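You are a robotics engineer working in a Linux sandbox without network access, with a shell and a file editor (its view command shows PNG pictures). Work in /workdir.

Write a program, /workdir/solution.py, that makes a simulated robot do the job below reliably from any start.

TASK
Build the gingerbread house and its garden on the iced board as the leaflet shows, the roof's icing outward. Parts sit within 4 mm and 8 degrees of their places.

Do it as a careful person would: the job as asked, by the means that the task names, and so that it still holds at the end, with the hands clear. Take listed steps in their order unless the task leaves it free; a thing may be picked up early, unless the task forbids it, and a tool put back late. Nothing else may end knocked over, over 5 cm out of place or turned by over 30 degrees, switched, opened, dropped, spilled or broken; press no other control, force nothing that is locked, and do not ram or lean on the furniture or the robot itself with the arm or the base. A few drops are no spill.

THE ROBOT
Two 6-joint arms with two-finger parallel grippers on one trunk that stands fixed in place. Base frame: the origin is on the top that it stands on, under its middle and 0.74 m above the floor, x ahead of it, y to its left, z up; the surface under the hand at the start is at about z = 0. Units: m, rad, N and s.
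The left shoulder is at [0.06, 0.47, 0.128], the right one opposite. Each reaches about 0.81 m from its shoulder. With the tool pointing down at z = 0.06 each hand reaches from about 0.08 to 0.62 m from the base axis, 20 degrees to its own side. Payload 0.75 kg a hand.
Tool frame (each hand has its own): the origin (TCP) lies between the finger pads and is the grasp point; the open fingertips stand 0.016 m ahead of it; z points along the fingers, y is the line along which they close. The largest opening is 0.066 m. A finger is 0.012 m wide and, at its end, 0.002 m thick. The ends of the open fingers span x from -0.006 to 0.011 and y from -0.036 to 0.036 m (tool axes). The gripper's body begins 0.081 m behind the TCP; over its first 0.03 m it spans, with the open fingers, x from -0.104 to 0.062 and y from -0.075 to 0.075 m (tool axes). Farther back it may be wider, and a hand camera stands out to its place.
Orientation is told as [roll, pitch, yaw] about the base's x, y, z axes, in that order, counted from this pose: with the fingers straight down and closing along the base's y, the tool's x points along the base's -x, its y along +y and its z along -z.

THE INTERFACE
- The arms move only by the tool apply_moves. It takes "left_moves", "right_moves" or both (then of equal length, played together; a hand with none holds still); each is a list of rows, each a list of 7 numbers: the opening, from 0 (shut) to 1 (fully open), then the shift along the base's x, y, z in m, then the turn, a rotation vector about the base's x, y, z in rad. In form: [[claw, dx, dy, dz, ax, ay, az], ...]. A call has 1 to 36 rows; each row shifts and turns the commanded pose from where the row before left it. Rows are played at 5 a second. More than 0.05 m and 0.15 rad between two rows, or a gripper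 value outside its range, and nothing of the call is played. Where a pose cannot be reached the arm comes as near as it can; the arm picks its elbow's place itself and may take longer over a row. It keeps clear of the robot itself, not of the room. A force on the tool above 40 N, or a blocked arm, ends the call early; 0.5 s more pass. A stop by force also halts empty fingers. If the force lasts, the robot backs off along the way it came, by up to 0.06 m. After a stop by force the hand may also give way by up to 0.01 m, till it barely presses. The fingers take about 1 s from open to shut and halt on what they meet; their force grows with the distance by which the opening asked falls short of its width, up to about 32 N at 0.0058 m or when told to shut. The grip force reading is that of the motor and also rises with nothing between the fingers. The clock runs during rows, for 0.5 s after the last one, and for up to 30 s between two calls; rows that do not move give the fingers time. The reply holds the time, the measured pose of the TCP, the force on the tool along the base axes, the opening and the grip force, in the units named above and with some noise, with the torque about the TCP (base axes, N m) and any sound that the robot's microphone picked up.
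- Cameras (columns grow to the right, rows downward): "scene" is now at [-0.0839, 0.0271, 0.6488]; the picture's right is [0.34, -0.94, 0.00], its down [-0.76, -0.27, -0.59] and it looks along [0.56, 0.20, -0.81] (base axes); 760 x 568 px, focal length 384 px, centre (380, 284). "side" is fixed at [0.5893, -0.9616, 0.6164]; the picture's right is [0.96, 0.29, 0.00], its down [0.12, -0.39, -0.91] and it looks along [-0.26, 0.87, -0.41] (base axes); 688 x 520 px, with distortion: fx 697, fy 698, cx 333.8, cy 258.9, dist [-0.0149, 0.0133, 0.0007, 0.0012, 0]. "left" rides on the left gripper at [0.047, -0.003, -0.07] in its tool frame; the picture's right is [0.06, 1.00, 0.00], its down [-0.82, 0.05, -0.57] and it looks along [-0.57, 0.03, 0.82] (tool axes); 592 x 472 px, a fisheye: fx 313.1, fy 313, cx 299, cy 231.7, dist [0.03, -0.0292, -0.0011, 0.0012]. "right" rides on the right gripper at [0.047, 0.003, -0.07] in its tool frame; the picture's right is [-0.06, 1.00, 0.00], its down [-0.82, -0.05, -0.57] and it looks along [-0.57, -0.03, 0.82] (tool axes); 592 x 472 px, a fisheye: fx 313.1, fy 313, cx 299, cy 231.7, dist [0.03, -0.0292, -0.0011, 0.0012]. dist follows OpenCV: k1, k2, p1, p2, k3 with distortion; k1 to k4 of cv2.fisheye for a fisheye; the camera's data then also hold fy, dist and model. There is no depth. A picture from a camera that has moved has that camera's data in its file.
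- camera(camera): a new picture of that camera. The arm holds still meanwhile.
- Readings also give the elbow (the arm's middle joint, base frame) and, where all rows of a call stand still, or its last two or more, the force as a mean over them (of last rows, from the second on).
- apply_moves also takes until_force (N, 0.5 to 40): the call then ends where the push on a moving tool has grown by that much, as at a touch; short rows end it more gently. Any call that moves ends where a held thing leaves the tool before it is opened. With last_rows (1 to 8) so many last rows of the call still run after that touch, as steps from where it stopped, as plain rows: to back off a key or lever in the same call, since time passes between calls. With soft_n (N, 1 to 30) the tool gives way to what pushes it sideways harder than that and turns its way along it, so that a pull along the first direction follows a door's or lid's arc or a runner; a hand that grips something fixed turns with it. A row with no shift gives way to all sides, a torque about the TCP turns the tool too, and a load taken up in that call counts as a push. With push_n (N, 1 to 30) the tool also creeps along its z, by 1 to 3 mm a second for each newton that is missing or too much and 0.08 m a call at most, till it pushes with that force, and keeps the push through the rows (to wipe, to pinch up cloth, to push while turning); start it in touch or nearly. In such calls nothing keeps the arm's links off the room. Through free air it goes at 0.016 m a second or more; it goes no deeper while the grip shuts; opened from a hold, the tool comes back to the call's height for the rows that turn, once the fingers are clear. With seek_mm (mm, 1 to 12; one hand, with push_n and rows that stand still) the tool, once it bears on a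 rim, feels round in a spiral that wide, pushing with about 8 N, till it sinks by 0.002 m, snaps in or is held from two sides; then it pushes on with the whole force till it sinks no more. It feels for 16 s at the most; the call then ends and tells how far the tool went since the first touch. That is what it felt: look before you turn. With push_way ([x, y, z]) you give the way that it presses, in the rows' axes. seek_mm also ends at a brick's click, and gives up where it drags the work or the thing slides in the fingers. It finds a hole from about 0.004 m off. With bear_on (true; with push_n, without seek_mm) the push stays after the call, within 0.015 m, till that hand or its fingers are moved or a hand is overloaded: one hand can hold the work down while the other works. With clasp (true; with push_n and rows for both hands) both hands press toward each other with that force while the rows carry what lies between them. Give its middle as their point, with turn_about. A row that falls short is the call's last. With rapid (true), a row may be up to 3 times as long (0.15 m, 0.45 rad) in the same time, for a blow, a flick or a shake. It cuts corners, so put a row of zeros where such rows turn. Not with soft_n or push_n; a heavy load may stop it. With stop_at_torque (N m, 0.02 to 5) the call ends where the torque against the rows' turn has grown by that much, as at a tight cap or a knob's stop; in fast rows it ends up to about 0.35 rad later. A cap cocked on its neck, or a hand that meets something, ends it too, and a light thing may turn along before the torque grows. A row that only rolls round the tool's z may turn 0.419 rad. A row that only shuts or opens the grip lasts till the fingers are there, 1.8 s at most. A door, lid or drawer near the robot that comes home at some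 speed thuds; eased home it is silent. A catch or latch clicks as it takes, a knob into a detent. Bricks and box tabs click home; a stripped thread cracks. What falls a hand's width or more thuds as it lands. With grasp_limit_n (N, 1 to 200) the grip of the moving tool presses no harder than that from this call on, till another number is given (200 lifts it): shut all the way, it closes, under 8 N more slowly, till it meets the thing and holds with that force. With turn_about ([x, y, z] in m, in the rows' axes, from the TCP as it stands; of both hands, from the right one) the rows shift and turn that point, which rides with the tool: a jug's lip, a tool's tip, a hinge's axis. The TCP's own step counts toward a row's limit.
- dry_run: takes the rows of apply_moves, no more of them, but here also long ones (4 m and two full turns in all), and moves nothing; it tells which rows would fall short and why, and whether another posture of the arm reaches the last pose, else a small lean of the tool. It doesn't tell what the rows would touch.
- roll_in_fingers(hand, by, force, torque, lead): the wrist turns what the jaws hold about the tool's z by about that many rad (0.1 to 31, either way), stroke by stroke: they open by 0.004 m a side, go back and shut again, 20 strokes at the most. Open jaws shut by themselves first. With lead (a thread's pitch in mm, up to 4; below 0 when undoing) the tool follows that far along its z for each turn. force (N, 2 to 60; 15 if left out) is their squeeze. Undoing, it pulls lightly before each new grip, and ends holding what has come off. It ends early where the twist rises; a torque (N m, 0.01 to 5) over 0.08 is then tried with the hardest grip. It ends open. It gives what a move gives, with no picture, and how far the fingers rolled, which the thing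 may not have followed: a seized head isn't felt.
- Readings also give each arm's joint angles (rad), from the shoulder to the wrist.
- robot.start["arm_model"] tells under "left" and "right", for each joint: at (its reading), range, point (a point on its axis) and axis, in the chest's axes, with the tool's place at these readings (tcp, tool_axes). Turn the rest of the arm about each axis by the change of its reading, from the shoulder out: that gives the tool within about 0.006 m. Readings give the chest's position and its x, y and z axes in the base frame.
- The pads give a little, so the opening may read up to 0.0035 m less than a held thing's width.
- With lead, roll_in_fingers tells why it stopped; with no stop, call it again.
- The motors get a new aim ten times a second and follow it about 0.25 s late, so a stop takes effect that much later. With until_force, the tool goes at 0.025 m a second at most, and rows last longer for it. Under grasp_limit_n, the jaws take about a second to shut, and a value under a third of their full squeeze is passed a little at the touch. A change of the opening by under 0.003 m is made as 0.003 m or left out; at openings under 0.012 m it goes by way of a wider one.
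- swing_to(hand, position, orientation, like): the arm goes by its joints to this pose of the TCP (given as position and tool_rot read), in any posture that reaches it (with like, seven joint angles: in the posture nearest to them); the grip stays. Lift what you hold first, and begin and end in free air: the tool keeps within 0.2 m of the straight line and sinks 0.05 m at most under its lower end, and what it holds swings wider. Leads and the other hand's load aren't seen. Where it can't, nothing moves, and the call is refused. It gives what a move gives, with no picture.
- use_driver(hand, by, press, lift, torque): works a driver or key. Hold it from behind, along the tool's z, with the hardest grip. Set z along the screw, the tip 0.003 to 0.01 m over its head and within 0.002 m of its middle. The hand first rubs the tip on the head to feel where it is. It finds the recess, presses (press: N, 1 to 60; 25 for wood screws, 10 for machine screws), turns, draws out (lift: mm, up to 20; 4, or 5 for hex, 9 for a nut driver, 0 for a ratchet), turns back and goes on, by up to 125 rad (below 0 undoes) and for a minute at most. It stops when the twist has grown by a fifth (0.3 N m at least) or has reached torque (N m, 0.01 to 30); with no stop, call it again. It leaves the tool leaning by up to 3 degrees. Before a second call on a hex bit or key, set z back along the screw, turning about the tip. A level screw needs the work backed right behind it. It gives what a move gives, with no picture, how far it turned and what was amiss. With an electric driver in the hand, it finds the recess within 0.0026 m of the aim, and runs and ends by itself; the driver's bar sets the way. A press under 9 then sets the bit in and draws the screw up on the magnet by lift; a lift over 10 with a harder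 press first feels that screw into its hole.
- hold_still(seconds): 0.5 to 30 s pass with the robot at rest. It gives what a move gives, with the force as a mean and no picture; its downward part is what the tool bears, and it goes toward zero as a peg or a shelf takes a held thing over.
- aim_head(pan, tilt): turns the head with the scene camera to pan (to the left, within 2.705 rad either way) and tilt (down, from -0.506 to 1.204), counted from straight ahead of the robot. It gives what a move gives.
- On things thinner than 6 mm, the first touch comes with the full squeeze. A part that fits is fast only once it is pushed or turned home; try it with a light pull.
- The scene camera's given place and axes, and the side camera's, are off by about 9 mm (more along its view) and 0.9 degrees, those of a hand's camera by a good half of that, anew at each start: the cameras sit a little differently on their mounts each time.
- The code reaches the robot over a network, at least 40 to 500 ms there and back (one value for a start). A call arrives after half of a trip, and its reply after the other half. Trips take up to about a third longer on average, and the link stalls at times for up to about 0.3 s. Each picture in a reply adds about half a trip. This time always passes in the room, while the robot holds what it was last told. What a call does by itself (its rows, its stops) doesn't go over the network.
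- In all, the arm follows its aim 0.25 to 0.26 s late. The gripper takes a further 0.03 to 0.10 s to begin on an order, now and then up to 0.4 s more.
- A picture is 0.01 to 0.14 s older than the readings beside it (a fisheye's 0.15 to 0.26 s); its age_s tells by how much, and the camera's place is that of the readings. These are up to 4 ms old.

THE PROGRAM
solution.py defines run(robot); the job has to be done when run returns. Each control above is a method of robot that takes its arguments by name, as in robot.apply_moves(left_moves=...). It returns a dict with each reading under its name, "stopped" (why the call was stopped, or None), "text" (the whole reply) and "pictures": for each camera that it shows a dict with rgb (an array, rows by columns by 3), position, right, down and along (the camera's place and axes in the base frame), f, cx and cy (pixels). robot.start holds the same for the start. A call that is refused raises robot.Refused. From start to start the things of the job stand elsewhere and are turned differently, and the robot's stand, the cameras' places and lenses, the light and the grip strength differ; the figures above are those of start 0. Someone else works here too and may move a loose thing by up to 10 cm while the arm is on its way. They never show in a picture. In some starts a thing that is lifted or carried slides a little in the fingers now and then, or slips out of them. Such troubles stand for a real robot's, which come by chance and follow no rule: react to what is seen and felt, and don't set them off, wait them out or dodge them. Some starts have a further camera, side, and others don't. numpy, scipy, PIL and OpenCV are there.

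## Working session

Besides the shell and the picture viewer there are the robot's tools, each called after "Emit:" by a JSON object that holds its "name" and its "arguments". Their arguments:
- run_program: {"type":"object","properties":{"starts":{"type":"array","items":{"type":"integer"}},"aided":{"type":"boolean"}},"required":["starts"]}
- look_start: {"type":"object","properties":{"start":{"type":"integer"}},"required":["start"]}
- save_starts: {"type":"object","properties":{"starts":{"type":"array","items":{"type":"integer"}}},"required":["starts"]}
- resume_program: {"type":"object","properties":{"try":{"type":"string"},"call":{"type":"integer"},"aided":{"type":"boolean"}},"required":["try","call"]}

Start 0 reads:
time: 0.0
left_position: [0.3545, 0.2952, 0.2137]
left_tool_rot: [0.009, 0.012, -0.004]
left_ft_force: [-0.3, -0.3, -0.4]
left_wrist_torque: [0.02, -0.04, 0.04]
left_finger_gap: 0.066
left_grip_force: 0.0
left_joint angles: [0.536, -0.045, 0.0, 1.672, 0.0, 1.529, 0.532]
left_elbow: [0.1, 0.4459, 0.43]
right_position: [0.2868, -0.0352, 0.26]
right_tool_rot: [-0.016, 0.009, 0.004]
right_ft_force: [0.1, -1.3, -1.5]
right_wrist_torque: [0.08, -0.03, -0.03]
right_finger_gap: 0.066
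right_grip_force: 0.2
right_joint angles: [1.089, 0.593, 0.0, 0.578, 0.002, 1.988, 1.086]
right_elbow: [0.1611, -0.2767, 0.3429]
chest position: [0.0001, 0.0, 0.1279]
chest axes: [[1.0, 0.0, 0.0], [0.0, 1.0, 0.0], [0.0, 0.0, 1.0]]
head pan, tilt: [0.342, 0.941]
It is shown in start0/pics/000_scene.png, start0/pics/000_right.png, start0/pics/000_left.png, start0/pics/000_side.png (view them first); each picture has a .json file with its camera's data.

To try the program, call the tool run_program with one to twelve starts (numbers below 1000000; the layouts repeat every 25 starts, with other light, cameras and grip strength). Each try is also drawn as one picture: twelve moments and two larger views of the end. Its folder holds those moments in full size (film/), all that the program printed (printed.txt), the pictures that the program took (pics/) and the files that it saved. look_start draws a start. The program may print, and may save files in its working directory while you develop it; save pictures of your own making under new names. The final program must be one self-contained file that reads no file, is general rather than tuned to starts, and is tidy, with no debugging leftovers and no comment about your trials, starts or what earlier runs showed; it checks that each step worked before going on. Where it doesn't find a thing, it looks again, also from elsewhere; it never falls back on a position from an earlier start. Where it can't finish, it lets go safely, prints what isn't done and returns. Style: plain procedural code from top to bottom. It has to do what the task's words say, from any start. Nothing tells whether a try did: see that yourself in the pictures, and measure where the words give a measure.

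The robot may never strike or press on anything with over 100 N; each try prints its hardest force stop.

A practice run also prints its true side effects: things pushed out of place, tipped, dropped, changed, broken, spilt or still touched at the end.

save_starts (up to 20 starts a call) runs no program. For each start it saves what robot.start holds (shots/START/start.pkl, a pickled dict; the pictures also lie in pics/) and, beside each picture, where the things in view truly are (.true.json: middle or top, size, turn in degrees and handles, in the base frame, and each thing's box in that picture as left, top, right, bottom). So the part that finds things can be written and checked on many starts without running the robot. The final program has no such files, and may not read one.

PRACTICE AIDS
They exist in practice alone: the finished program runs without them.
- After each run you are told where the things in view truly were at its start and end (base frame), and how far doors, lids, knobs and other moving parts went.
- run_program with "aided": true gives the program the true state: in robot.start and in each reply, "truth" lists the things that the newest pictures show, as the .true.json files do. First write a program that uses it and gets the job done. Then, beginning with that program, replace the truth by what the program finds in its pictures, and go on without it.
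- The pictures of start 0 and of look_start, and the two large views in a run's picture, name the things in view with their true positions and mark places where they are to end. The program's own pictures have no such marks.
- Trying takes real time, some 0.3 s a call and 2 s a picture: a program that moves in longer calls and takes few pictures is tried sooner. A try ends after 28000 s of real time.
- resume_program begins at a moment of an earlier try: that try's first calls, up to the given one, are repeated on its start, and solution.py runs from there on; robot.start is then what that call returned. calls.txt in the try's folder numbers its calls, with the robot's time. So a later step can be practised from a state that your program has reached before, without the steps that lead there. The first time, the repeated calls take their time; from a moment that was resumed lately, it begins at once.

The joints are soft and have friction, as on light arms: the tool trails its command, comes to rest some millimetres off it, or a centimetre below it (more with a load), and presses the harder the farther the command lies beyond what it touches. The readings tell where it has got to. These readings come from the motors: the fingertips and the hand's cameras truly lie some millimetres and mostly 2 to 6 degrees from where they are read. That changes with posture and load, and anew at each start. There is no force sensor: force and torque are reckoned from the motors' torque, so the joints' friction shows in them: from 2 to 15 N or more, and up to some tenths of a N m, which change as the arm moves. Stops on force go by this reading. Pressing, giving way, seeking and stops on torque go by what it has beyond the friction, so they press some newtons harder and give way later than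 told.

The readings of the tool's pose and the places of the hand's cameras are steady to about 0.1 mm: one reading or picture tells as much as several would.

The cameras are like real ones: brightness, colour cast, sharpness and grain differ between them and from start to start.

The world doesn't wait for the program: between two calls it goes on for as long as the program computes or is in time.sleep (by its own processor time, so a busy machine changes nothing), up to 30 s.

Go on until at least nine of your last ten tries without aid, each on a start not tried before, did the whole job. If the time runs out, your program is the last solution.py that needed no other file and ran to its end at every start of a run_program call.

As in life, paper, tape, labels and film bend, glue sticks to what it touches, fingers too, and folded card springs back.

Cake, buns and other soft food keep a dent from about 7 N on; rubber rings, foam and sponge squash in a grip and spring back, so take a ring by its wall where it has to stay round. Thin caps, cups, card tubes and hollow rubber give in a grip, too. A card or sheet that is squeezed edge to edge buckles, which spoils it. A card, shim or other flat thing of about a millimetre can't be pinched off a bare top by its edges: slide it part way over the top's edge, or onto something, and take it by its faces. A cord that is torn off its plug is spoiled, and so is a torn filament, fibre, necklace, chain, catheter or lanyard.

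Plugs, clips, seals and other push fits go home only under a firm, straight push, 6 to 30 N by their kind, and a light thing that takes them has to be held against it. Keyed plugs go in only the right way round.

```bash
cd /workdir; ls -laR . | head -50; cat start0/pics/*.json; nproc; free -g; python3 -c "import cv2,scipy,sys;print(cv2.__version__,scipy.__version__,sys.version)"
```

```text
.:
total 16
drwxr-xr-x  4 agent agent 4096 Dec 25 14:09 .
drwxr-xr-x 22 root  root  4096 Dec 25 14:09 ..
drwxr-xr-x  2 agent agent 4096 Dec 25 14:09 pics
drwxr-xr-x  3 agent agent 4096 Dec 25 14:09 start0

./pics:
total 8
drwxr-xr-x 2 agent agent 4096 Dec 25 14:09 .
drwxr-xr-x 4 agent agent 4096 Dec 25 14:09 ..

./start0:
total 12
drwxr-xr-x 3 agent agent 4096 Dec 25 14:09 .
drwxr-xr-x 4 agent agent 4096 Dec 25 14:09 ..
drwxr-xr-x 2 agent agent 4096 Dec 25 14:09 pics

./start0/pics:
total 1948
drwxr-xr-x 2 agent agent   4096 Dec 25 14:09 .
drwxr-xr-x 3 agent agent   4096 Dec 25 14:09 ..
-rw-r--r-- 1 agent agent    272 Jan  1  1970 000_left.json
-rw-r--r-- 1 agent agent 394183 Jan  1  1970 000_left.png
-rw-r--r-- 1 agent agent    276 Jan  1  1970 000_right.json
-rw-r--r-- 1 agent agent 378258 Jan  1  1970 000_right.png
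-rw-r--r-- 1 agent agent    199 Jan  1  1970 000_scene.json
-rw-r--r-- 1 agent agent 687972 Jan  1  1970 000_scene.png
-rw-r--r-- 1 agent agent    273 Jan  1  1970 000_side.json
-rw-r--r-- 1 agent agent 499895 Jan  1  1970 000_side.png
{"position": [0.3074, 0.2911, 0.2843], "right": [-0.0586, 0.9982, 0.008], "down": [0.8242, 0.0438, 0.5647], "along": [0.5633, 0.0397, -0.8253], "f": 313.1, "cx": 299.0, "cy": 231.7, "fy": 313.0, "dist": [0.03, -0.0292, -0.0011, 0.0012], "model": "fisheye", "age_s": 0.179}{"position": [0.2396, -0.0325, 0.3304], "right": [0.0546, 0.9984, -0.0163], "down": [0.8221, -0.0356, 0.5682], "along": [0.5667, -0.0444, -0.8228], "f": 313.1, "cx": 299.0, "cy": 231.7, "fy": 313.0, "dist": [0.03, -0.0292, -0.0011, 0.0012], "model": "fisheye", "age_s": 0.217}{"position": [-0.0839, 0.0271, 0.6488], "right": [0.3353, -0.9421, 0.0], "down": [-0.7608, -0.2708, -0.5898], "along": [0.5557, 0.1978, -0.8075], "f": 384.2, "cx": 380.0, "cy": 284.0, "age_s": 0.033}{"position": [0.5893, -0.9616, 0.6164], "right": [0.9585, 0.2852, 0.0], "down": [0.1169, -0.393, -0.9121], "along": [-0.2601, 0.8742, -0.41], "f": 697.0, "cx": 333.8, "cy": 258.9, "fy": 698.0, "dist": [-0.0149, 0.0133, 0.0007, 0.0012, 0], "model": "radial", "age_s": 0.021}2
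               total        used        free      shared  buff/cache   available
Mem:               3           0           3           0           0           3
Swap:              0           0           0
4.12.0 1.16.1 3.13.15 (main, Aug  5 2026, 12:25:43) [GCC 15.3.0]
```

View /workdir/start0/pics/000_scene.png

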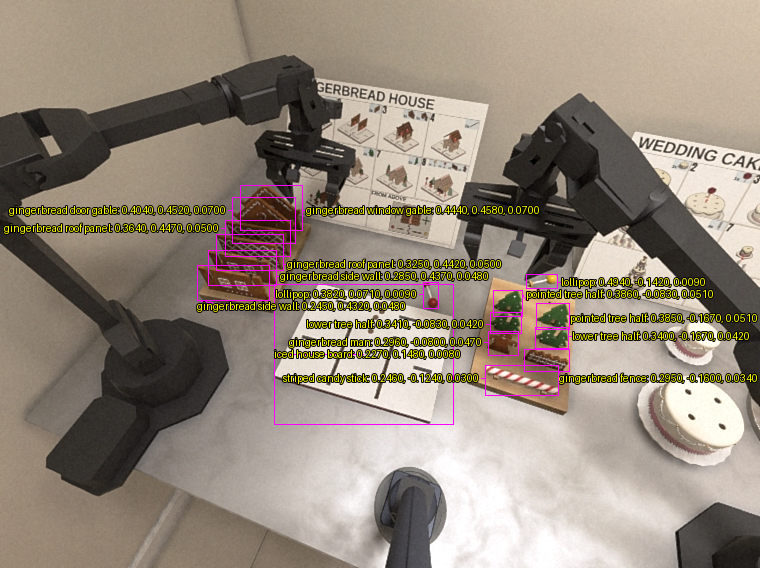

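View /workdir/start0/pics/000_right.png

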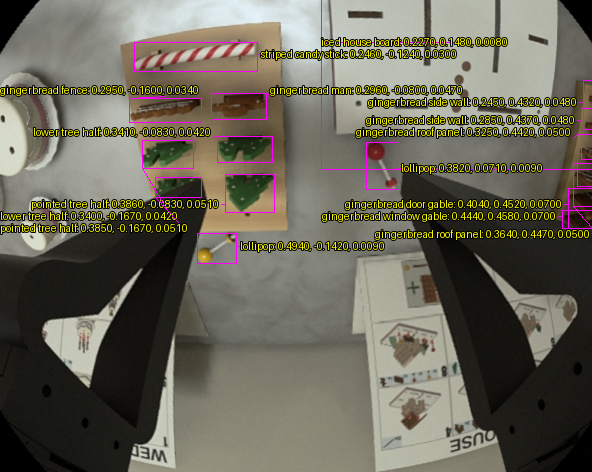

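View /workdir/start0/pics/000_left.png

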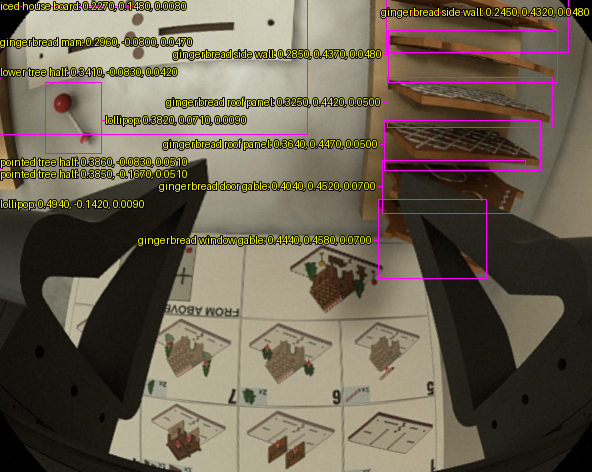

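View /workdir/start0/pics/000_side.png

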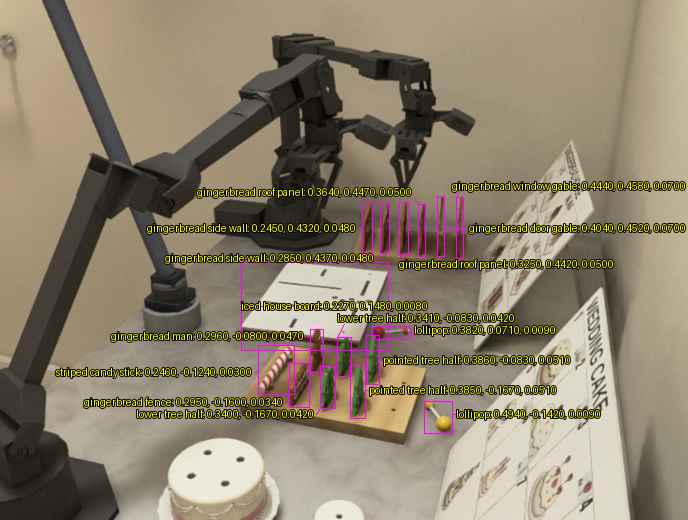

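Emit:
{"name": "save_starts", "arguments": {"starts": [0,1,2,3,4,5,6,7,8,9,10,11,12,13,14,15,16,17,18,19]}}

```text
shots/0: start.pkl, pics/000_scene.true.json, pics/000_right.true.json, pics/000_left.true.json, pics/000_side.true.json
shots/1: start.pkl, pics/000_scene.true.json, pics/000_right.true.json, pics/000_left.true.json, pics/000_side.true.json
shots/2: start.pkl, pics/000_scene.true.json, pics/000_right.true.json, pics/000_left.true.json, pics/000_side.true.json
shots/3: start.pkl, pics/000_scene.true.json, pics/000_right.true.json, pics/000_left.true.json, pics/000_side.true.json
shots/4: start.pkl, pics/000_scene.true.json, pics/000_right.true.json, pics/000_left.true.json, pics/000_side.true.json
shots/5: start.pkl, pics/000_scene.true.json, pics/000_right.true.json, pics/000_left.true.json, pics/000_side.true.json
shots/6: start.pkl, pics/000_scene.true.json, pics/000_right.true.json, pics/000_left.true.json, pics/000_side.true.json
shots/7: start.pkl, pics/000_scene.true.json, pics/000_right.true.json, pics/000_left.true.json, pics/000_side.true.json
shots/8: start.pkl, pics/000_scene.true.json, pics/000_right.true.json, pics/000_left.true.json, pics/000_side.true.json
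shots/9: start.pkl, pics/000_scene.true.json, pics/000_right.true.json, pics/000_left.true.json, pics/000_side.true.json
shots/10: start.pkl, pics/000_scene.true.json, pics/000_right.true.json, pics/000_left.true.json, pics/000_side.true.json
shots/11: start.pkl, pics/000_scene.true.json, pics/000_right.true.json, pics/000_left.true.json, pics/000_side.true.json
shots/12: start.pkl, pics/000_scene.true.json, pics/000_right.true.json, pics/000_left.true.json, pics/000_side.true.json
shots/13: start.pkl, pics/000_scene.true.json, pics/000_right.true.json, pics/000_left.true.json, pics/000_side.true.json
shots/14: start.pkl, pics/000_scene.true.json, pics/000_right.true.json, pics/000_left.true.json, pics/000_side.true.json
shots/15: start.pkl, pics/000_scene.true.json, pics/000_right.true.json, pics/000_left.true.json, pics/000_side.true.json
shots/16: start.pkl, pics/000_scene.true.json, pics/000_right.true.json, pics/000_left.true.json, pics/000_side.true.json
shots/17: start.pkl, pics/000_scene.true.json, pics/000_right.true.json, pics/000_left.true.json, pics/000_side.true.json
shots/18: start.pkl, pics/000_scene.true.json, pics/000_right.true.json, pics/000_left.true.json, pics/000_side.true.json
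shots/19: start.pkl, pics/000_scene.true.json, pics/000_right.true.json, pics/000_left.true.json, pics/000_side.true.json
```

Emit:
{"name": "save_starts", "arguments": {"starts": [20,21,22,23,24]}}

```text
shots/20: start.pkl, pics/000_scene.true.json, pics/000_right.true.json, pics/000_left.true.json, pics/000_side.true.json
shots/21: start.pkl, pics/000_scene.true.json, pics/000_right.true.json, pics/000_left.true.json, pics/000_side.true.json
shots/22: start.pkl, pics/000_scene.true.json, pics/000_right.true.json, pics/000_left.true.json, pics/000_side.true.json
shots/23: start.pkl, pics/000_scene.true.json, pics/000_right.true.json, pics/000_left.true.json, pics/000_side.true.json
shots/24: start.pkl, pics/000_scene.true.json, pics/000_right.true.json, pics/000_left.true.json, pics/000_side.true.json
```

```bash
cd /workdir; ls shots/0/pics; cat shots/0/pics/000_scene.true.json; echo; python3 -c "
import pickle
d=pickle.load(open('shots/0/start.pkl','rb'))
for k,v in d.items():
    if k=='pictures':
        for c,p in v.items(): print(c,{a:(b if a!='rgb' else b.shape) for a,b in p.items()})
    else: print(k,':',v)
"; pip list 2>/dev/null
```

```text
000_left.json
000_left.png
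000_left.true.json
000_right.json
000_right.png
000_right.true.json
000_scene.json
000_scene.png
000_scene.true.json
000_side.json
000_side.png
000_side.true.json
{"time_s": 0.0, "things": [{"name": "iced house board", "centre": [0.227, 0.148, 0.008], "size": [0.28, 0.21, 0.016], "yaw": 93.0, "tilt": 0, "foot_top_z": [0.0, 0.016], "box": [274, 284, 453, 424]}, {"name": "gingerbread side wall", "centre": [0.245, 0.432, 0.048], "size": [0.124, 0.006, 0.08], "yaw": -83.0, "tilt": 0, "foot_top_z": [0.008, 0.088], "box": [197, 265, 269, 300]}, {"name": "gingerbread roof panel", "centre": [0.325, 0.442, 0.05], "size": [0.124, 0.006, 0.084], "yaw": -83.0, "tilt": 0, "foot_top_z": [0.008, 0.092], "box": [216, 234, 283, 270]}, {"name": "gingerbread door gable", "centre": [0.404, 0.452, 0.07], "size": [0.142, 0.006, 0.123], "yaw": -83.0, "tilt": 0, "foot_top_z": [0.008, 0.131], "box": [232, 197, 295, 243]}, {"name": "lower tree half", "centre": [0.341, -0.083, 0.042], "size": [0.056, 0.006, 0.058], "yaw": -91.0, "tilt": 0, "foot_top_z": [0.013, 0.071], "box": [490, 312, 521, 333]}, {"name": "pointed tree half", "centre": [0.386, -0.083, 0.051], "size": [0.056, 0.006, 0.076], "yaw": -91.0, "tilt": 0, "foot_top_z": [0.013, 0.089], "box": [493, 290, 522, 316]}, {"name": "gingerbread side wall", "centre": [0.285, 0.437, 0.048], "size": [0.124, 0.006, 0.08], "yaw": -83.0, "tilt": 0, "foot_top_z": [0.008, 0.088], "box": [208, 250, 276, 285]}, {"name": "gingerbread roof panel", "centre": [0.364, 0.447, 0.05], "size": [0.124, 0.006, 0.084], "yaw": -83.0, "tilt": 0, "foot_top_z": [0.008, 0.092], "box": [225, 220, 290, 256]}, {"name": "gingerbread window gable", "centre": [0.444, 0.458, 0.07], "size": [0.142, 0.006, 0.123], "yaw": -83.0, "tilt": 0, "foot_top_z": [0.008, 0.131], "box": [240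, 185, 302, 230]}, {"name": "lower tree half", "centre": [0.34, -0.167, 0.042], "size": [0.056, 0.006, 0.058], "yaw": -91.0, "tilt": 0, "foot_top_z": [0.013, 0.071], "box": [535, 327, 568, 348]}, {"name": "pointed tree half", "centre": [0.385, -0.167, 0.051], "size": [0.056, 0.006, 0.076], "yaw": -91.0, "tilt": 0, "foot_top_z": [0.013, 0.089], "box": [536, 303, 569, 329]}, {"name": "gingerbread man", "centre": [0.296, -0.08, 0.047], "size": [0.049, 0.006, 0.07], "yaw": -91.0, "tilt": 0, "foot_top_z": [0.013, 0.082], "box": [488, 331, 518, 355]}, {"name": "gingerbread fence", "centre": [0.295, -0.16, 0.034], "size": [0.065, 0.006, 0.043], "yaw": -91.0, "tilt": 0, "foot_top_z": [0.013, 0.056], "box": [524, 349, 569, 371]}, {"name": "lollipop", "centre": [0.382, 0.071, 0.009], "size": [0.022, 0.021, 0.068], "yaw": 118.0, "tilt": 87, "foot_top_z": [-0.008, 0.026], "box": [423, 282, 438, 308]}, {"name": "lollipop", "centre": [0.494, -0.142, 0.009], "size": [0.022, 0.021, 0.068], "yaw": 35.0, "tilt": 87, "foot_top_z": [-0.008, 0.026], "box": [526, 274, 557, 288]}, {"name": "striped candy stick", "centre": [0.246, -0.124, 0.03], "size": [0.12, 0.012, 0.012], "yaw": -91.0, "tilt": 0, "foot_top_z": [0.024, 0.036], "box": [485, 365, 558, 395]}]}
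stopped : None
text : time: 0.0
left_position: [0.3545, 0.2952, 0.2137]
left_tool_rot: [0.009, 0.012, -0.004]
left_ft_force: [-0.3, -0.3, -0.4]
left_wrist_torque: [0.02, -0.04, 0.04]
left_finger_gap: 0.066
left_grip_force: 0.0
left_joint angles: [0.536, -0.045, 0.0, 1.672, 0.0, 1.529, 0.532]
left_elbow: [0.1, 0.4459, 0.43]
right_position: [0.2868, -0.0352, 0.26]
right_tool_rot: [-0.016, 0.009, 0.004]
right_ft_force: [0.1, -1.3, -1.5]
right_wrist_torque: [0.08, -0.03, -0.03]
right_finger_gap: 0.066
right_grip_force: 0.2
right_joint angles: [1.089, 0.593, 0.0, 0.578, 0.002, 1.988, 1.086]
right_elbow: [0.1611, -0.2767, 0.3429]
chest position: [0.0001, 0.0, 0.1279]
chest axes: [[1.0, 0.0, 0.0], [0.0, 1.0, 0.0], [0.0, 0.0, 1.0]]
head pan, tilt: [0.342, 0.941]
time : 0.0
left_position : [0.3545, 0.2952, 0.2137]
left_tool_rot : [0.009, 0.012, -0.004]
left_ft_force : [-0.3, -0.3, -0.4]
left_wrist_torque : [0.02, -0.04, 0.04]
left_finger_gap : 0.066
left_grip_force : 0.0
left_joint angles : [0.536, -0.045, 0.0, 1.672, 0.0, 1.529, 0.532]
left_elbow : [0.1, 0.4459, 0.43]
right_position : [0.2868, -0.0352, 0.26]
right_tool_rot : [-0.016, 0.009, 0.004]
right_ft_force : [0.1, -1.3, -1.5]
right_wrist_torque : [0.08, -0.03, -0.03]
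right_finger_gap : 0.066
right_grip_force : 0.2
right_joint angles : [1.089, 0.593, 0.0, 0.578, 0.002, 1.988, 1.086]
right_elbow : [0.1611, -0.2767, 0.3429]
chest position : [0.0001, 0.0, 0.1279]
chest axes : [[1.0, 0.0, 0.0], [0.0, 1.0, 0.0], [0.0, 0.0, 1.0]]
head pan, tilt : [0.342, 0.941]
scene {'position': array([-0.0839,  0.0271,  0.6488]), 'right': array([ 0.3353, -0.9421,  0.    ]), 'down': array([-0.7608, -0.2708, -0.5898]), 'along': array([ 0.5557,  0.1978, -0.8075]), 'f': 384.2, 'cx': 380.0, 'cy': 284.0, 'age_s': 0.033, 'rgb': (568, 760, 3)}
right {'position': array([ 0.2396, -0.0325,  0.3304]), 'right': array([ 0.0546,  0.9984, -0.0163]), 'down': array([ 0.8221, -0.0356,  0.5682]), 'along': array([ 0.5667, -0.0444, -0.8228]), 'f': 313.1, 'cx': 299.0, 'cy': 231.7, 'fy': 313.0, 'dist': array([ 0.03  , -0.0292, -0.0011,  0.0012]), 'model': 'fisheye', 'age_s': 0.217, 'rgb': (472, 592, 3)}
left {'position': array([0.3074, 0.2911, 0.2843]), 'right': array([-0.0586,  0.9982,  0.008 ]), 'down': array([0.8242, 0.0438, 0.5647]), 'along': array([ 0.5633,  0.0397, -0.8253]), 'f': 313.1, 'cx': 299.0, 'cy': 231.7, 'fy': 313.0, 'dist': array([ 0.03  , -0.0292, -0.0011,  0.0012]), 'model': 'fisheye', 'age_s': 0.179, 'rgb': (472, 592, 3)}
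side {'position': array([ 0.5893, -0.9616,  0.6164]), 'right': array([0.9585, 0.2852, 0.    ]), 'down': array([ 0.1169, -0.393 , -0.9121]), 'along': array([-0.2601,  0.8742, -0.41  ]), 'f': 697.0, 'cx': 333.8, 'cy': 258.9, 'fy': 698.0, 'dist': array([-0.0149,  0.0133,  0.0007,  0.0012,  0.    ]), 'model': 'radial', 'age_s': 0.021, 'rgb': (520, 688, 3)}
arm_model : {'left': {'at': [0.53564, -0.04468, 0.0, 1.67272, 0.0, 1.52926, 0.53215], 'range': [[-3.05433, 3.05433], [-1.81514, 1.22173], [0.0, 0.0], [0.03491, 3.10669], [-3.05433, 3.05433], [-1.8326, 2.19911], [-3.05433, 3.05433]], 'point': [[0.06, 0.47, -0.048], [0.06, 0.47, 0.0], [0.06, 0.47, 0.0], [0.0996, 0.4465, 0.3024], [0.2713, 0.3446, 0.291], [0.3572, 0.2936, 0.2852], [0.3558, 0.2944, 0.1805]], 'axis': [[0.0, 0.0, -1.0], [0.5105, 0.8599, 0.0], [0.0, 0.0, 0.0], [0.5105, 0.8599, 0.0], [-0.8585, 0.5096, 0.0572], [0.5105, 0.8599, -0.0001], [0.0136, -0.008, 0.9999]], 'slides': [False, False, False, False, False, False, False], 'tcp': [0.3545, 0.2952, 0.0855], 'tool_axes': [[-0.9999, 0.0027, 0.0128], [0.0028, 1.0, 0.0079], [-0.0128, 0.008, -0.9999]]}, 'right': {'at': [1.08961, 0.59428, 0.0, 0.57805, 0.00157, 1.98741, 1.08577], 'range': [[-3.05433, 3.05433], [-1.81514, 1.22173], [0.0, 0.0], [0.03491, 3.10669], [-3.05433, 3.05433], [-1.8326, 2.19911], [-3.05433, 3.05433]], 'point': [[0.06, -0.47, -0.048], [0.06, -0.47, 0.0], [0.06, -0.47, 0.0], [0.1606, -0.2774, 0.2153], [0.2459, -0.114, 0.2929], [0.2885, -0.0323, 0.3317], [0.2875, -0.0339, 0.2269]], 'axis': [[0.0, 0.0, 1.0], [-0.8864, 0.4628, 0.0], [0.0, 0.0, 0.0], [-0.8864, 0.4628, 0.0], [0.4266, 0.817, 0.388], [-0.8867, 0.4623, 0.0014], [-0.0096, -0.0154, -0.9998]], 'slides': [False, False, False, False, False, False, False], 'tcp': [0.2867, -0.0353, 0.132], 'tool_axes':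 [[-1.0, -0.0035, 0.0089], [-0.0036, 0.9999, -0.0154], [-0.0088, -0.0154, -0.9998]]}}
```

```bash
cd /workdir; mkdir -p v; python3 -c "
import pickle,numpy as np,cv2
for g in range(3):
  ims=[]
  for s in range(g*9,min(25,g*9+9)):
    d=pickle.load(open(f'shots/{s}/start.pkl','rb'))
    im=np.array(d['pictures']['scene']['rgb'])[:,:,::-1].copy()
    print(s,im.shape,list(d['pictures']),d['pictures']['scene']['f'],d['pictures']['left']['rgb'].shape,d['pictures']['left']['f'])
    im=cv2.resize(im,(640,478))
    cv2.putText(im,str(s),(10,30),0,1,(0,0,255),2)
    ims.append(im)
  while len(ims)<9: ims.append(ims[0]*0)
  cv2.imwrite(f'v/m{g}.png',np.vstack([np.hstack(ims[i:i+3]) for i in (0,3,6)]))
"
```

```text
0 (568, 760, 3) ['scene', 'right', 'left', 'side'] 384.2 (472, 592, 3) 313.1
1 (568, 760, 3) ['scene', 'right', 'left', 'side'] 780.3 (472, 592, 3) 313.1
2 (568, 760, 3) ['scene', 'right', 'left', 'side'] 599.8 (472, 592, 3) 313.1
3 (568, 760, 3) ['scene', 'right', 'left', 'side'] 577.1 (472, 592, 3) 313.1
4 (568, 760, 3) ['scene', 'right', 'left', 'side'] 660.4 (472, 592, 3) 313.1
5 (568, 760, 3) ['scene', 'right', 'left', 'side'] 780.3 (472, 592, 3) 313.1
6 (568, 760, 3) ['scene', 'right', 'left', 'side'] 780.3 (472, 592, 3) 313.1
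7 (568, 760, 3) ['scene', 'right', 'left', 'side'] 562.0 (472, 592, 3) 313.1
8 (568, 760, 3) ['scene', 'right', 'left', 'side'] 780.3 (472, 592, 3) 313.1
9 (568, 760, 3) ['scene', 'right', 'left', 'side'] 574.8 (472, 592, 3) 313.1
10 (568, 760, 3) ['scene', 'right', 'left', 'side'] 510.3 (472, 592, 3) 313.1
11 (568, 760, 3) ['scene', 'right', 'left', 'side'] 662.2 (472, 592, 3) 313.1
12 (568, 760, 3) ['scene', 'right', 'left', 'side'] 780.3 (472, 592, 3) 313.1
13 (568, 760, 3) ['scene', 'right', 'left', 'side'] 647.8 (472, 592, 3) 313.1
14 (568, 760, 3) ['scene', 'right', 'left', 'side'] 581.3 (472, 592, 3) 313.1
15 (568, 760, 3) ['scene', 'right', 'left', 'side'] 780.3 (472, 592, 3) 313.1
16 (568, 760, 3) ['scene', 'right', 'left', 'side'] 518.4 (472, 592, 3) 313.1
17 (568, 760, 3) ['scene', 'right', 'left', 'side'] 780.3 (472, 592, 3) 313.1
18 (568, 760, 3) ['scene', 'right', 'left', 'side'] 780.3 (472, 592, 3) 313.1
19 (568, 760, 3) ['scene', 'right', 'left', 'side'] 757.5 (472, 592, 3) 313.1
20 (568, 760, 3) ['scene', 'right', 'left', 'side'] 614.8 (472, 592, 3) 313.1
21 (568, 760, 3) ['scene', 'right', 'left', 'side'] 651.6 (472, 592, 3) 313.1
22 (568, 760, 3) ['scene', 'right', 'left', 'side'] 780.3 (472, 592, 3) 313.1
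23 (568, 760, 3) ['scene', 'right', 'left', 'side'] 668.2 (472, 592, 3) 313.1
24 (568, 760, 3) ['scene', 'right', 'left', 'side'] 780.3 (472, 592, 3) 313.1
```

View /workdir/v/m0.png

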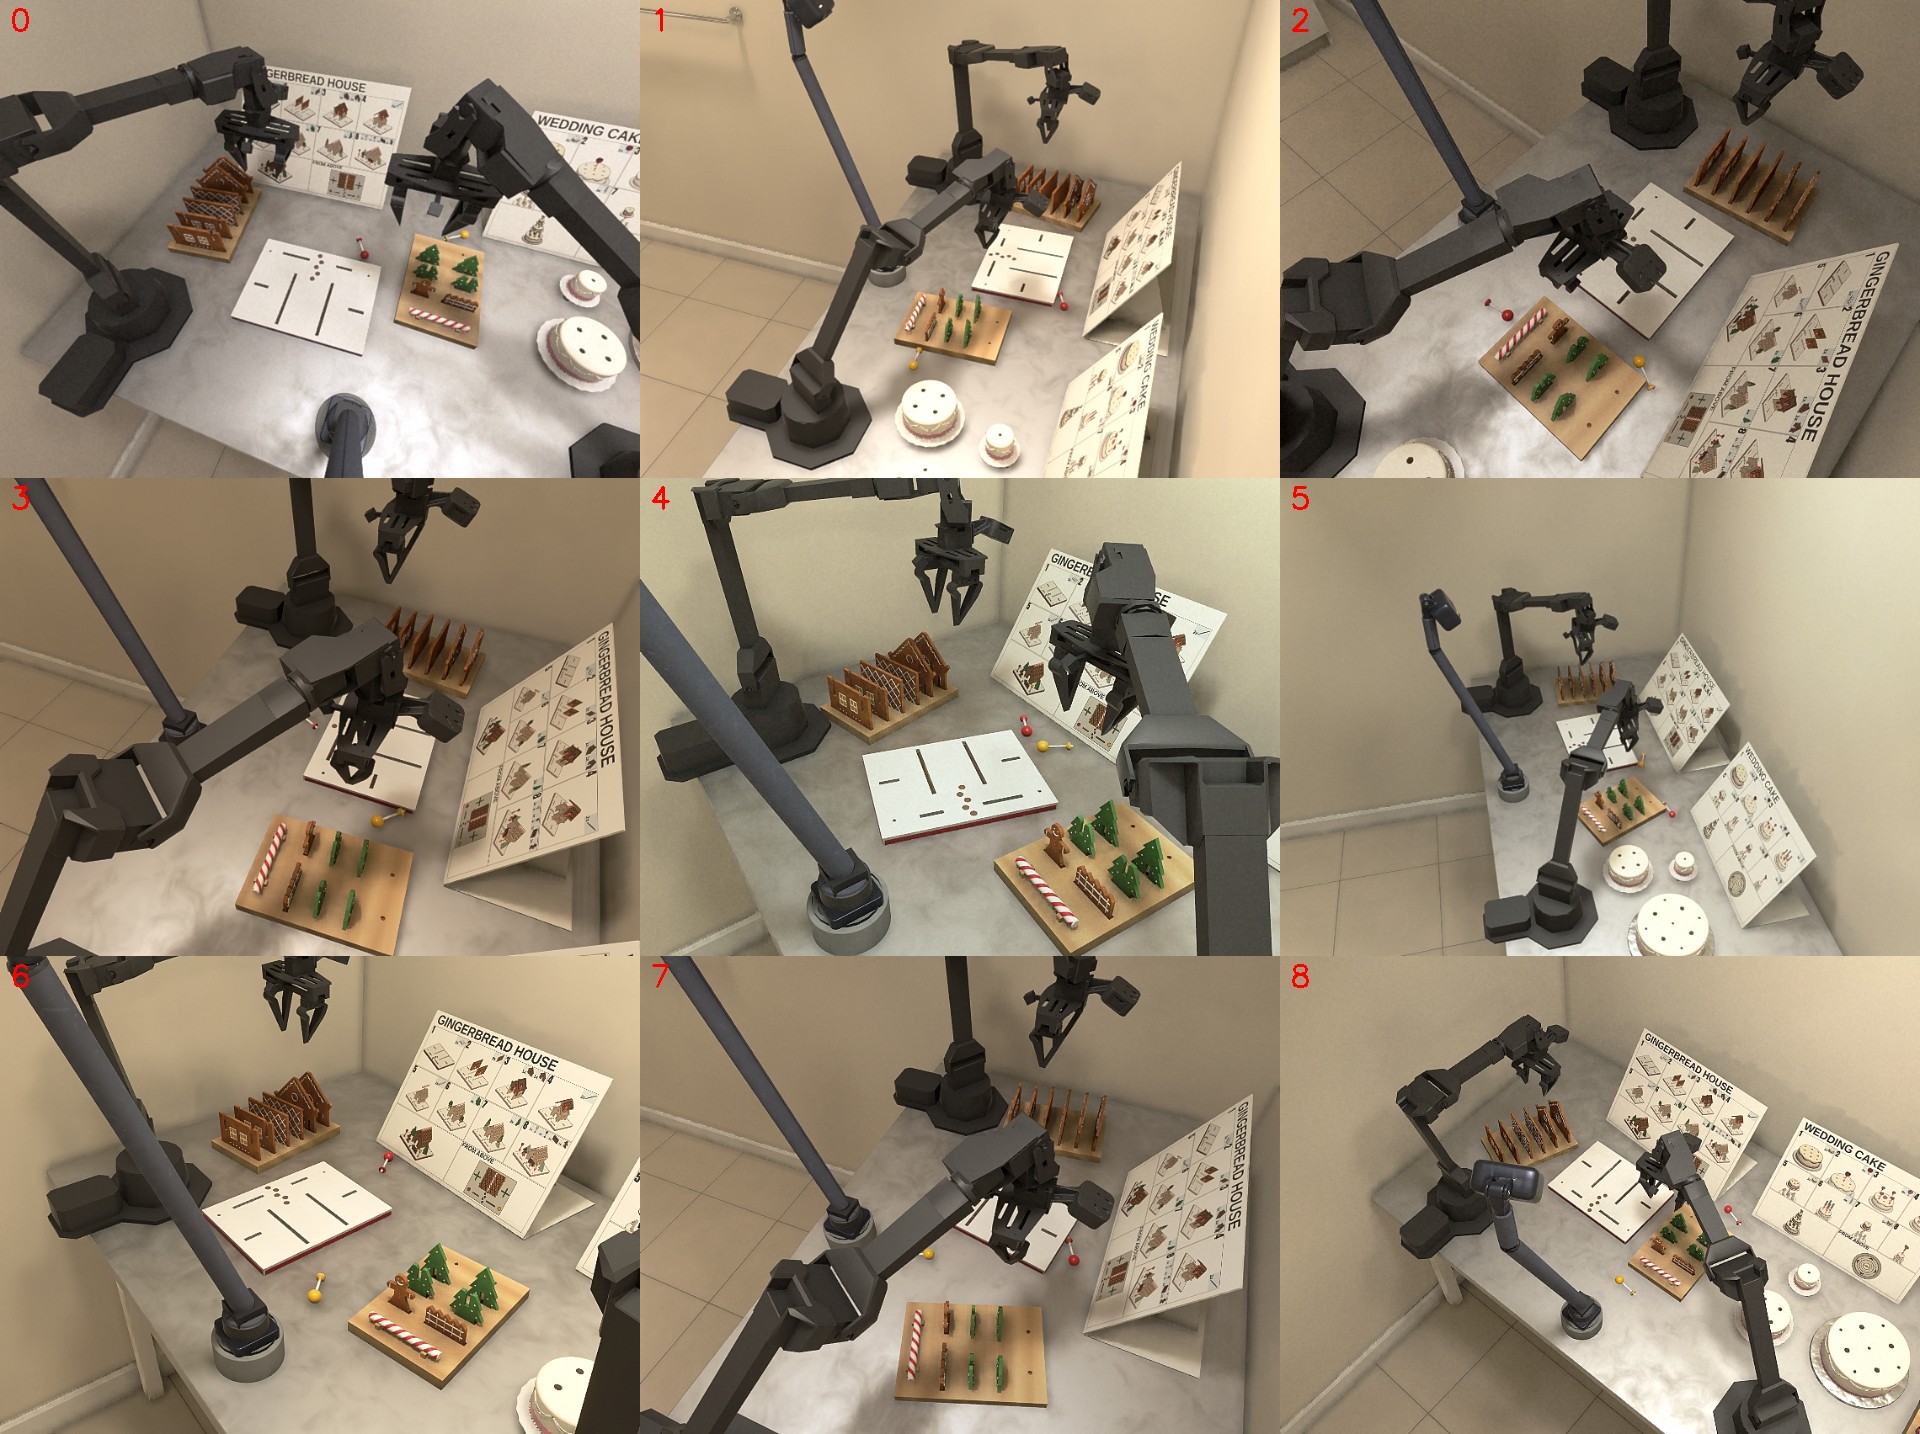

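```bash
cd /workdir; python3 -c "
import json,glob,pickle
for s in range(25):
    T={}
    for f in glob.glob(f'shots/{s}/pics/*.true.json'):
        for t in json.load(open(f))['things']:
            T[(t['name'],tuple(t['centre']))]=t
    d=pickle.load(open(f'shots/{s}/start.pkl','rb'))
    print('---',s,len(T),d['pictures']['scene']['position'],d['left_position'],d['right_position'])
    if s<4:
      for k in sorted(T): print('  ',k,T[k]['size'],T[k]['yaw'],T[k]['tilt'])
    else:
      print('  ',[(k[0].split()[-2][:4] if ' ' in k[0] else 'lol',k[1][:2],int(T[k]['yaw'])) for k in sorted(T) if k[0] in('iced house board','lollipop','striped candy stick','gingerbread door gable')])
"
```

```text
--- 0 16 [-0.0839  0.0271  0.6488] [0.3545, 0.2952, 0.2137] [0.2868, -0.0352, 0.26]
   ('gingerbread door gable', (0.404, 0.452, 0.07)) [0.142, 0.006, 0.123] -83.0 0
   ('gingerbread fence', (0.295, -0.16, 0.034)) [0.065, 0.006, 0.043] -91.0 0
   ('gingerbread man', (0.296, -0.08, 0.047)) [0.049, 0.006, 0.07] -91.0 0
   ('gingerbread roof panel', (0.325, 0.442, 0.05)) [0.124, 0.006, 0.084] -83.0 0
   ('gingerbread roof panel', (0.364, 0.447, 0.05)) [0.124, 0.006, 0.084] -83.0 0
   ('gingerbread side wall', (0.245, 0.432, 0.048)) [0.124, 0.006, 0.08] -83.0 0
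   ('gingerbread side wall', (0.285, 0.437, 0.048)) [0.124, 0.006, 0.08] -83.0 0
   ('gingerbread window gable', (0.444, 0.458, 0.07)) [0.142, 0.006, 0.123] -83.0 0
   ('iced house board', (0.227, 0.148, 0.008)) [0.28, 0.21, 0.016] 93.0 0
   ('lollipop', (0.382, 0.071, 0.009)) [0.022, 0.021, 0.068] 118.0 87
   ('lollipop', (0.494, -0.142, 0.009)) [0.022, 0.021, 0.068] 35.0 87
   ('lower tree half', (0.34, -0.167, 0.042)) [0.056, 0.006, 0.058] -91.0 0
   ('lower tree half', (0.341, -0.083, 0.042)) [0.056, 0.006, 0.058] -91.0 0
   ('pointed tree half', (0.385, -0.167, 0.051)) [0.056, 0.006, 0.076] -91.0 0
   ('pointed tree half', (0.386, -0.083, 0.051)) [0.056, 0.006, 0.076] -91.0 0
   ('striped candy stick', (0.246, -0.124, 0.03)) [0.12, 0.012, 0.012] -91.0 0
--- 1 16 [ 0.6199 -1.152   1.1119] [0.3295, 0.3211, 0.3126] [0.2887, -0.0109, 0.2104]
   ('gingerbread door gable', (0.395, 0.431, 0.07)) [0.142, 0.006, 0.123] -101.0 0
   ('gingerbread fence', (0.19, -0.168, 0.034)) [0.065, 0.006, 0.043] -87.0 0
   ('gingerbread man', (0.186, -0.088, 0.047)) [0.049, 0.006, 0.07] -87.0 0
   ('gingerbread roof panel', (0.317, 0.446, 0.05)) [0.124, 0.006, 0.084] -101.0 0
   ('gingerbread roof panel', (0.356, 0.439, 0.05)) [0.124, 0.006, 0.084] -101.0 0
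   ('gingerbread side wall', (0.238, 0.461, 0.048)) [0.124, 0.006, 0.08] -101.0 0
   ('gingerbread side wall', (0.278, 0.454, 0.048)) [0.124, 0.006, 0.08] -101.0 0
   ('gingerbread window gable', (0.435, 0.424, 0.07)) [0.142, 0.006, 0.123] -101.0 0
   ('iced house board', (0.327, 0.157, 0.008)) [0.28, 0.21, 0.016] -88.0 0
   ('lollipop', (0.186, -0.248, 0.009)) [0.022, 0.021, 0.068] -173.0 87
   ('lollipop', (0.452, 0.044, 0.009)) [0.022, 0.021, 0.068] -146.0 86
   ('lower tree half', (0.231, -0.088, 0.042)) [0.056, 0.006, 0.058] -87.0 0
   ('lower tree half', (0.235, -0.171, 0.042)) [0.056, 0.006, 0.058] -87.0 0
   ('pointed tree half', (0.276, -0.085, 0.051)) [0.056, 0.006, 0.076] -87.0 0
   ('pointed tree half', (0.28, -0.169, 0.051)) [0.056, 0.006, 0.076] -87.0 0
   ('striped candy stick', (0.138, -0.134, 0.03)) [0.12, 0.012, 0.012] -87.0 0
--- 2 16 [ 0.5385 -0.2745  0.8835] [0.3333, 0.3527, 0.2902] [0.2886, -0.012, 0.21]
   ('gingerbread door gable', (0.415, 0.436, 0.07)) [0.142, 0.006, 0.123] -84.0 0
   ('gingerbread fence', (0.274, -0.153, 0.034)) [0.065, 0.006, 0.043] -90.0 0
   ('gingerbread man', (0.274, -0.073, 0.047)) [0.049, 0.006, 0.07] -90.0 0
   ('gingerbread roof panel', (0.335, 0.428, 0.05)) [0.124, 0.006, 0.084] -84.0 0
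   ('gingerbread roof panel', (0.375, 0.432, 0.05)) [0.124, 0.006, 0.084] -84.0 0
   ('gingerbread side wall', (0.256, 0.419, 0.048)) [0.124, 0.006, 0.08] -84.0 0
   ('gingerbread side wall', (0.295, 0.423, 0.048)) [0.124, 0.006, 0.08] -84.0 0
   ('gingerbread window gable', (0.454, 0.441, 0.07)) [0.142, 0.006, 0.123] -84.0 0
   ('iced house board', (0.289, 0.166, 0.008)) [0.28, 0.21, 0.016] -89.0 0
   ('lollipop', (0.15, -0.108, 0.009)) [0.022, 0.021, 0.068] 97.0 87
   ('lollipop', (0.429, -0.025, 0.009)) [0.022, 0.021, 0.068] -106.0 86
   ('lower tree half', (0.319, -0.159, 0.042)) [0.056, 0.006, 0.058] -90.0 0
   ('lower tree half', (0.319, -0.075, 0.042)) [0.056, 0.006, 0.058] -90.0 0
   ('pointed tree half', (0.364, -0.159, 0.051)) [0.056, 0.006, 0.076] -90.0 0
   ('pointed tree half', (0.364, -0.075, 0.051)) [0.056, 0.006, 0.076] -90.0 0
   ('striped candy stick', (0.224, -0.117, 0.03)) [0.12, 0.012, 0.012] -90.0 0
--- 3 16 [ 0.4382 -0.4722  0.7432] [0.2935, 0.2983, 0.3109] [0.3486, -0.0529, 0.2105]
   ('gingerbread door gable', (0.424, 0.439, 0.07)) [0.142, 0.006, 0.123] -97.0 0
   ('gingerbread fence', (0.301, -0.185, 0.034)) [0.065, 0.006, 0.043] -86.0 0
   ('gingerbread man', (0.295, -0.105, 0.047)) [0.049, 0.006, 0.07] -86.0 0
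   ('gingerbread roof panel', (0.344, 0.448, 0.05)) [0.124, 0.006, 0.084] -97.0 0
   ('gingerbread roof panel', (0.384, 0.444, 0.05)) [0.124, 0.006, 0.084] -97.0 0
   ('gingerbread side wall', (0.265, 0.458, 0.048)) [0.124, 0.006, 0.08] -97.0 0
   ('gingerbread side wall', (0.305, 0.453, 0.048)) [0.124, 0.006, 0.08] -97.0 0
   ('gingerbread window gable', (0.464, 0.434, 0.07)) [0.142, 0.006, 0.123] -97.0 0
   ('iced house board', (0.333, 0.166, 0.008)) [0.28, 0.21, 0.016] -89.0 0
   ('lollipop', (0.179, 0.163, 0.009)) [0.022, 0.021, 0.068] -114.0 87
   ('lollipop', (0.4, 0.002, 0.009)) [0.022, 0.021, 0.068] -43.0 87
   ('lower tree half', (0.34, -0.104, 0.042)) [0.056, 0.006, 0.058] -86.0 0
   ('lower tree half', (0.346, -0.187, 0.042)) [0.056, 0.006, 0.058] -86.0 0
   ('pointed tree half', (0.385, -0.1, 0.051)) [0.056, 0.006, 0.076] -86.0 0
   ('pointed tree half', (0.391, -0.184, 0.051)) [0.056, 0.006, 0.076] -86.0 0
   ('striped candy stick', (0.248, -0.152, 0.03)) [0.12, 0.012, 0.012] -86.0 0
--- 4 16 [-0.1394 -0.4497  0.6067] [0.3274, 0.2595, 0.2602] [0.3507, -0.0377, 0.2117]
   [('door', (0.354, 0.442), -78), ('hous', (0.261, 0.147), -19), ('lol', (0.465, 0.122), -116), ('lol', (0.465, 0.206), -36), ('cand', (0.218, -0.121), -95)]
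--- 5 16 [-0.0518 -1.4776  1.5316] [0.2709, 0.228, 0.3285] [0.3456, -0.0695, 0.2105]
   [('door', (0.396, 0.457), -93), ('hous', (0.303, 0.161), -86), ('lol', (0.437, 0.042), 144), ('lol', (0.457, -0.188), 12), ('cand', (0.219, -0.195), -68)]
--- 6 16 [-0.2779 -0.5991  0.7153] [0.3377, 0.3747, 0.2981] [0.3955, -0.4706, 0.2035]
   [('door', (0.42, 0.513), -81), ('hous', (0.241, 0.242), -179), ('lol', (0.154, 0.052), -44), ('lol', (0.482, 0.278), -53), ('cand', (0.184, -0.119), -78)]
--- 7 16 [ 0.4295 -0.4261  0.7749] [0.2994, 0.2919, 0.3286] [0.3516, -0.033, 0.2111]
   [('door', (0.356, 0.466), -83), ('hous', (0.271, 0.187), 169), ('lol', (0.147, 0.005), 120), ('lol', (0.425, 0.127), -166), ('cand', (0.23, -0.169), -70)]
--- 8 16 [-0.4861 -0.4651  1.4842] [0.3592, 0.4538, 0.2348] [0.2884, -0.0092, 0.2101]
   [('door', (0.381, 0.453), -112), ('hous', (0.345, 0.188), -92), ('lol', (0.138, -0.027), -18), ('lol', (0.486, -0.12), -10), ('cand', (0.216, -0.074), -90)]
--- 9 16 [ 0.5983 -0.3472  0.8065] [0.2983, 0.2939, 0.3301] [0.3519, -0.0285, 0.2101]
   [('door', (0.38, 0.387), -114), ('hous', (0.33, 0.137), -90), ('lol', (0.185, 0.057), 170), ('lol', (0.386, -0.199), 178), ('cand', (0.235, -0.105), -90)]
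--- 10 16 [ 0.5438 -0.3487  0.9352] [0.3225, 0.2659, 0.2668] [0.3494, -0.0496, 0.2117]
   [('door', (0.358, 0.409), -100), ('hous', (0.302, 0.17), 12), ('lol', (0.494, -0.078), 23), ('lol', (0.516, -0.214), 161), ('cand', (0.169, -0.155), -85)]
--- 11 16 [-0.1469 -0.5483  0.8735] [0.2632, 0.3831, 0.3401] [0.3954, -0.4697, 0.203]
   [('door', (0.352, 0.515), -75), ('hous', (0.3, 0.208), 5), ('lol', (0.402, -0.173), -97), ('lol', (0.455, -0.196), -142), ('cand', (0.147, -0.098), -84)]
--- 12 16 [-0.3942 -0.5652  0.8921] [0.3138, 0.2771, 0.3222] [0.3419, -0.0853, 0.2115]
   [('door', (0.4, 0.377), -111), ('hous', (0.255, 0.132), -7), ('lol', (0.406, 0.117), 177), ('lol', (0.477, 0.048), 27), ('cand', (0.24, -0.185), -65)]
--- 13 16 [-0.232  -0.623   0.7719] [0.2989, 0.2929, 0.3413] [0.3959, -0.4691, 0.2031]
   [('door', (0.361, 0.42), -91), ('hous', (0.173, 0.163), 93), ('lol', (0.324, 0.071), -176), ('lol', (0.398, 0.017), 111), ('cand', (0.171, -0.158), -80)]
--- 14 16 [ 0.5592 -0.2584  0.8565] [0.3131, 0.2775, 0.3102] [0.2891, -0.0018, 0.21]
   [('door', (0.419, 0.432), -103), ('hous', (0.313, 0.172), -88), ('lol', (0.162, -0.114), -51), ('lol', (0.465, 0.215), 94), ('cand', (0.258, -0.121), -94)]
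--- 15 16 [-0.7151 -0.9306  0.952 ] [0.2716, 0.2268, 0.3332] [0.3518, -0.0298, 0.2103]
   [('door', (0.38, 0.395), -95), ('hous', (0.338, 0.135), -89), ('lol', (0.169, -0.025), 9), ('lol', (0.393, -0.251), -72), ('cand', (0.226, -0.12), -93)]
--- 16 16 [ 0.5385 -0.2713  0.8857] [0.4045, 0.4222, 0.248] [0.289, 0.001, 0.2103]
   [('door', (0.425, 0.542), -84), ('hous', (0.292, 0.243), -86), ('lol', (0.455, 0.123), 149), ('lol', (0.467, -0.11), 4), ('cand', (0.182, -0.068), -72)]
--- 17 16 [-0.1169 -0.7125  1.2022] [0.3506, 0.3503, 0.2856] [0.3953, -0.4707, 0.2032]
   [('door', (0.403, 0.438), -106), ('hous', (0.292, 0.142), -88), ('lol', (0.309, 0.256), -24), ('lol', (0.406, -0.01), -41), ('cand', (0.156, -0.131), -83)]
--- 18 16 [-0.1695 -0.4057  0.9334] [0.3056, 0.2859, 0.3166] [0.3955, -0.4709, 0.2036]
   [('door', (0.372, 0.437), -95), ('hous', (0.253, 0.166), -23), ('lol', (0.085, 0.014), -157), ('lol', (0.482, -0.1), 42), ('cand', (0.169, -0.094), -103)]
--- 19 16 [ 0.353  -0.7189  1.0793] [0.3316, 0.2551, 0.2851] [0.2885, -0.0109, 0.2099]
   [('door', (0.366, 0.435), -101), ('hous', (0.359, 0.143), -88), ('lol', (0.148, -0.141), -2), ('lol', (0.445, -0.203), 161), ('cand', (0.221, -0.128), -101)]
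--- 20 16 [ 0.5901 -0.2326  0.8545] [0.2908, 0.301, 0.3282] [0.289, 0.0091, 0.2114]
   [('door', (0.37, 0.433), -87), ('hous', (0.249, 0.161), 170), ('lol', (0.267, 0.029), 93), ('lol', (0.465, 0.088), 98), ('cand', (0.203, -0.151), -78)]
--- 21 16 [ 0.4486 -0.477   0.6575] [0.3661, 0.3881, 0.2785] [0.2894, -0.0001, 0.2107]
   [('door', (0.373, 0.46), -92), ('hous', (0.283, 0.221), -90), ('lol', (0.16, -0.07), 168), ('lol', (0.456, 0.163), -78), ('cand', (0.224, -0.082), -86)]
--- 22 16 [-0.2358 -0.5959  0.7362] [0.3486, 0.4679, 0.2425] [0.3955, -0.4697, 0.2031]
   [('door', (0.357, 0.464), -83), ('hous', (0.342, 0.205), 86), ('lol', (0.192, 0.066), 162), ('lol', (0.341, -0.17), -82), ('cand', (0.211, -0.067), -90)]
--- 23 16 [-0.1623 -0.2283  0.8419] [0.3456, 0.3709, 0.27] [0.2888, 0.0059, 0.2115]
   [('door', (0.403, 0.426), -112), ('hous', (0.193, 0.172), 90), ('lol', (0.194, -0.218), -99), ('lol', (0.437, 0.196), -44), ('cand', (0.201, -0.085), -86)]
--- 24 16 [-0.0658 -0.4673  0.9722] [0.2956, 0.3379, 0.319] [0.3955, -0.471, 0.2033]
   [('door', (0.363, 0.488), -73), ('hous', (0.266, 0.199), -87), ('lol', (0.126, 0.031), -4), ('lol', (0.434, 0.095), 171), ('cand', (0.196, -0.06), -102)]
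```

```bash
cd /workdir; python3 -c "
import pickle,numpy as np,cv2
d=pickle.load(open('shots/6/start.pkl','rb'))
im=np.array(d['pictures']['scene']['rgb'])[:,:,::-1]
cv2.imwrite('v/a.png',cv2.resize(im[50:350,430:740],None,fx=4,fy=4,interpolation=cv2.INTER_CUBIC))
"
```

```text
(no output)
```

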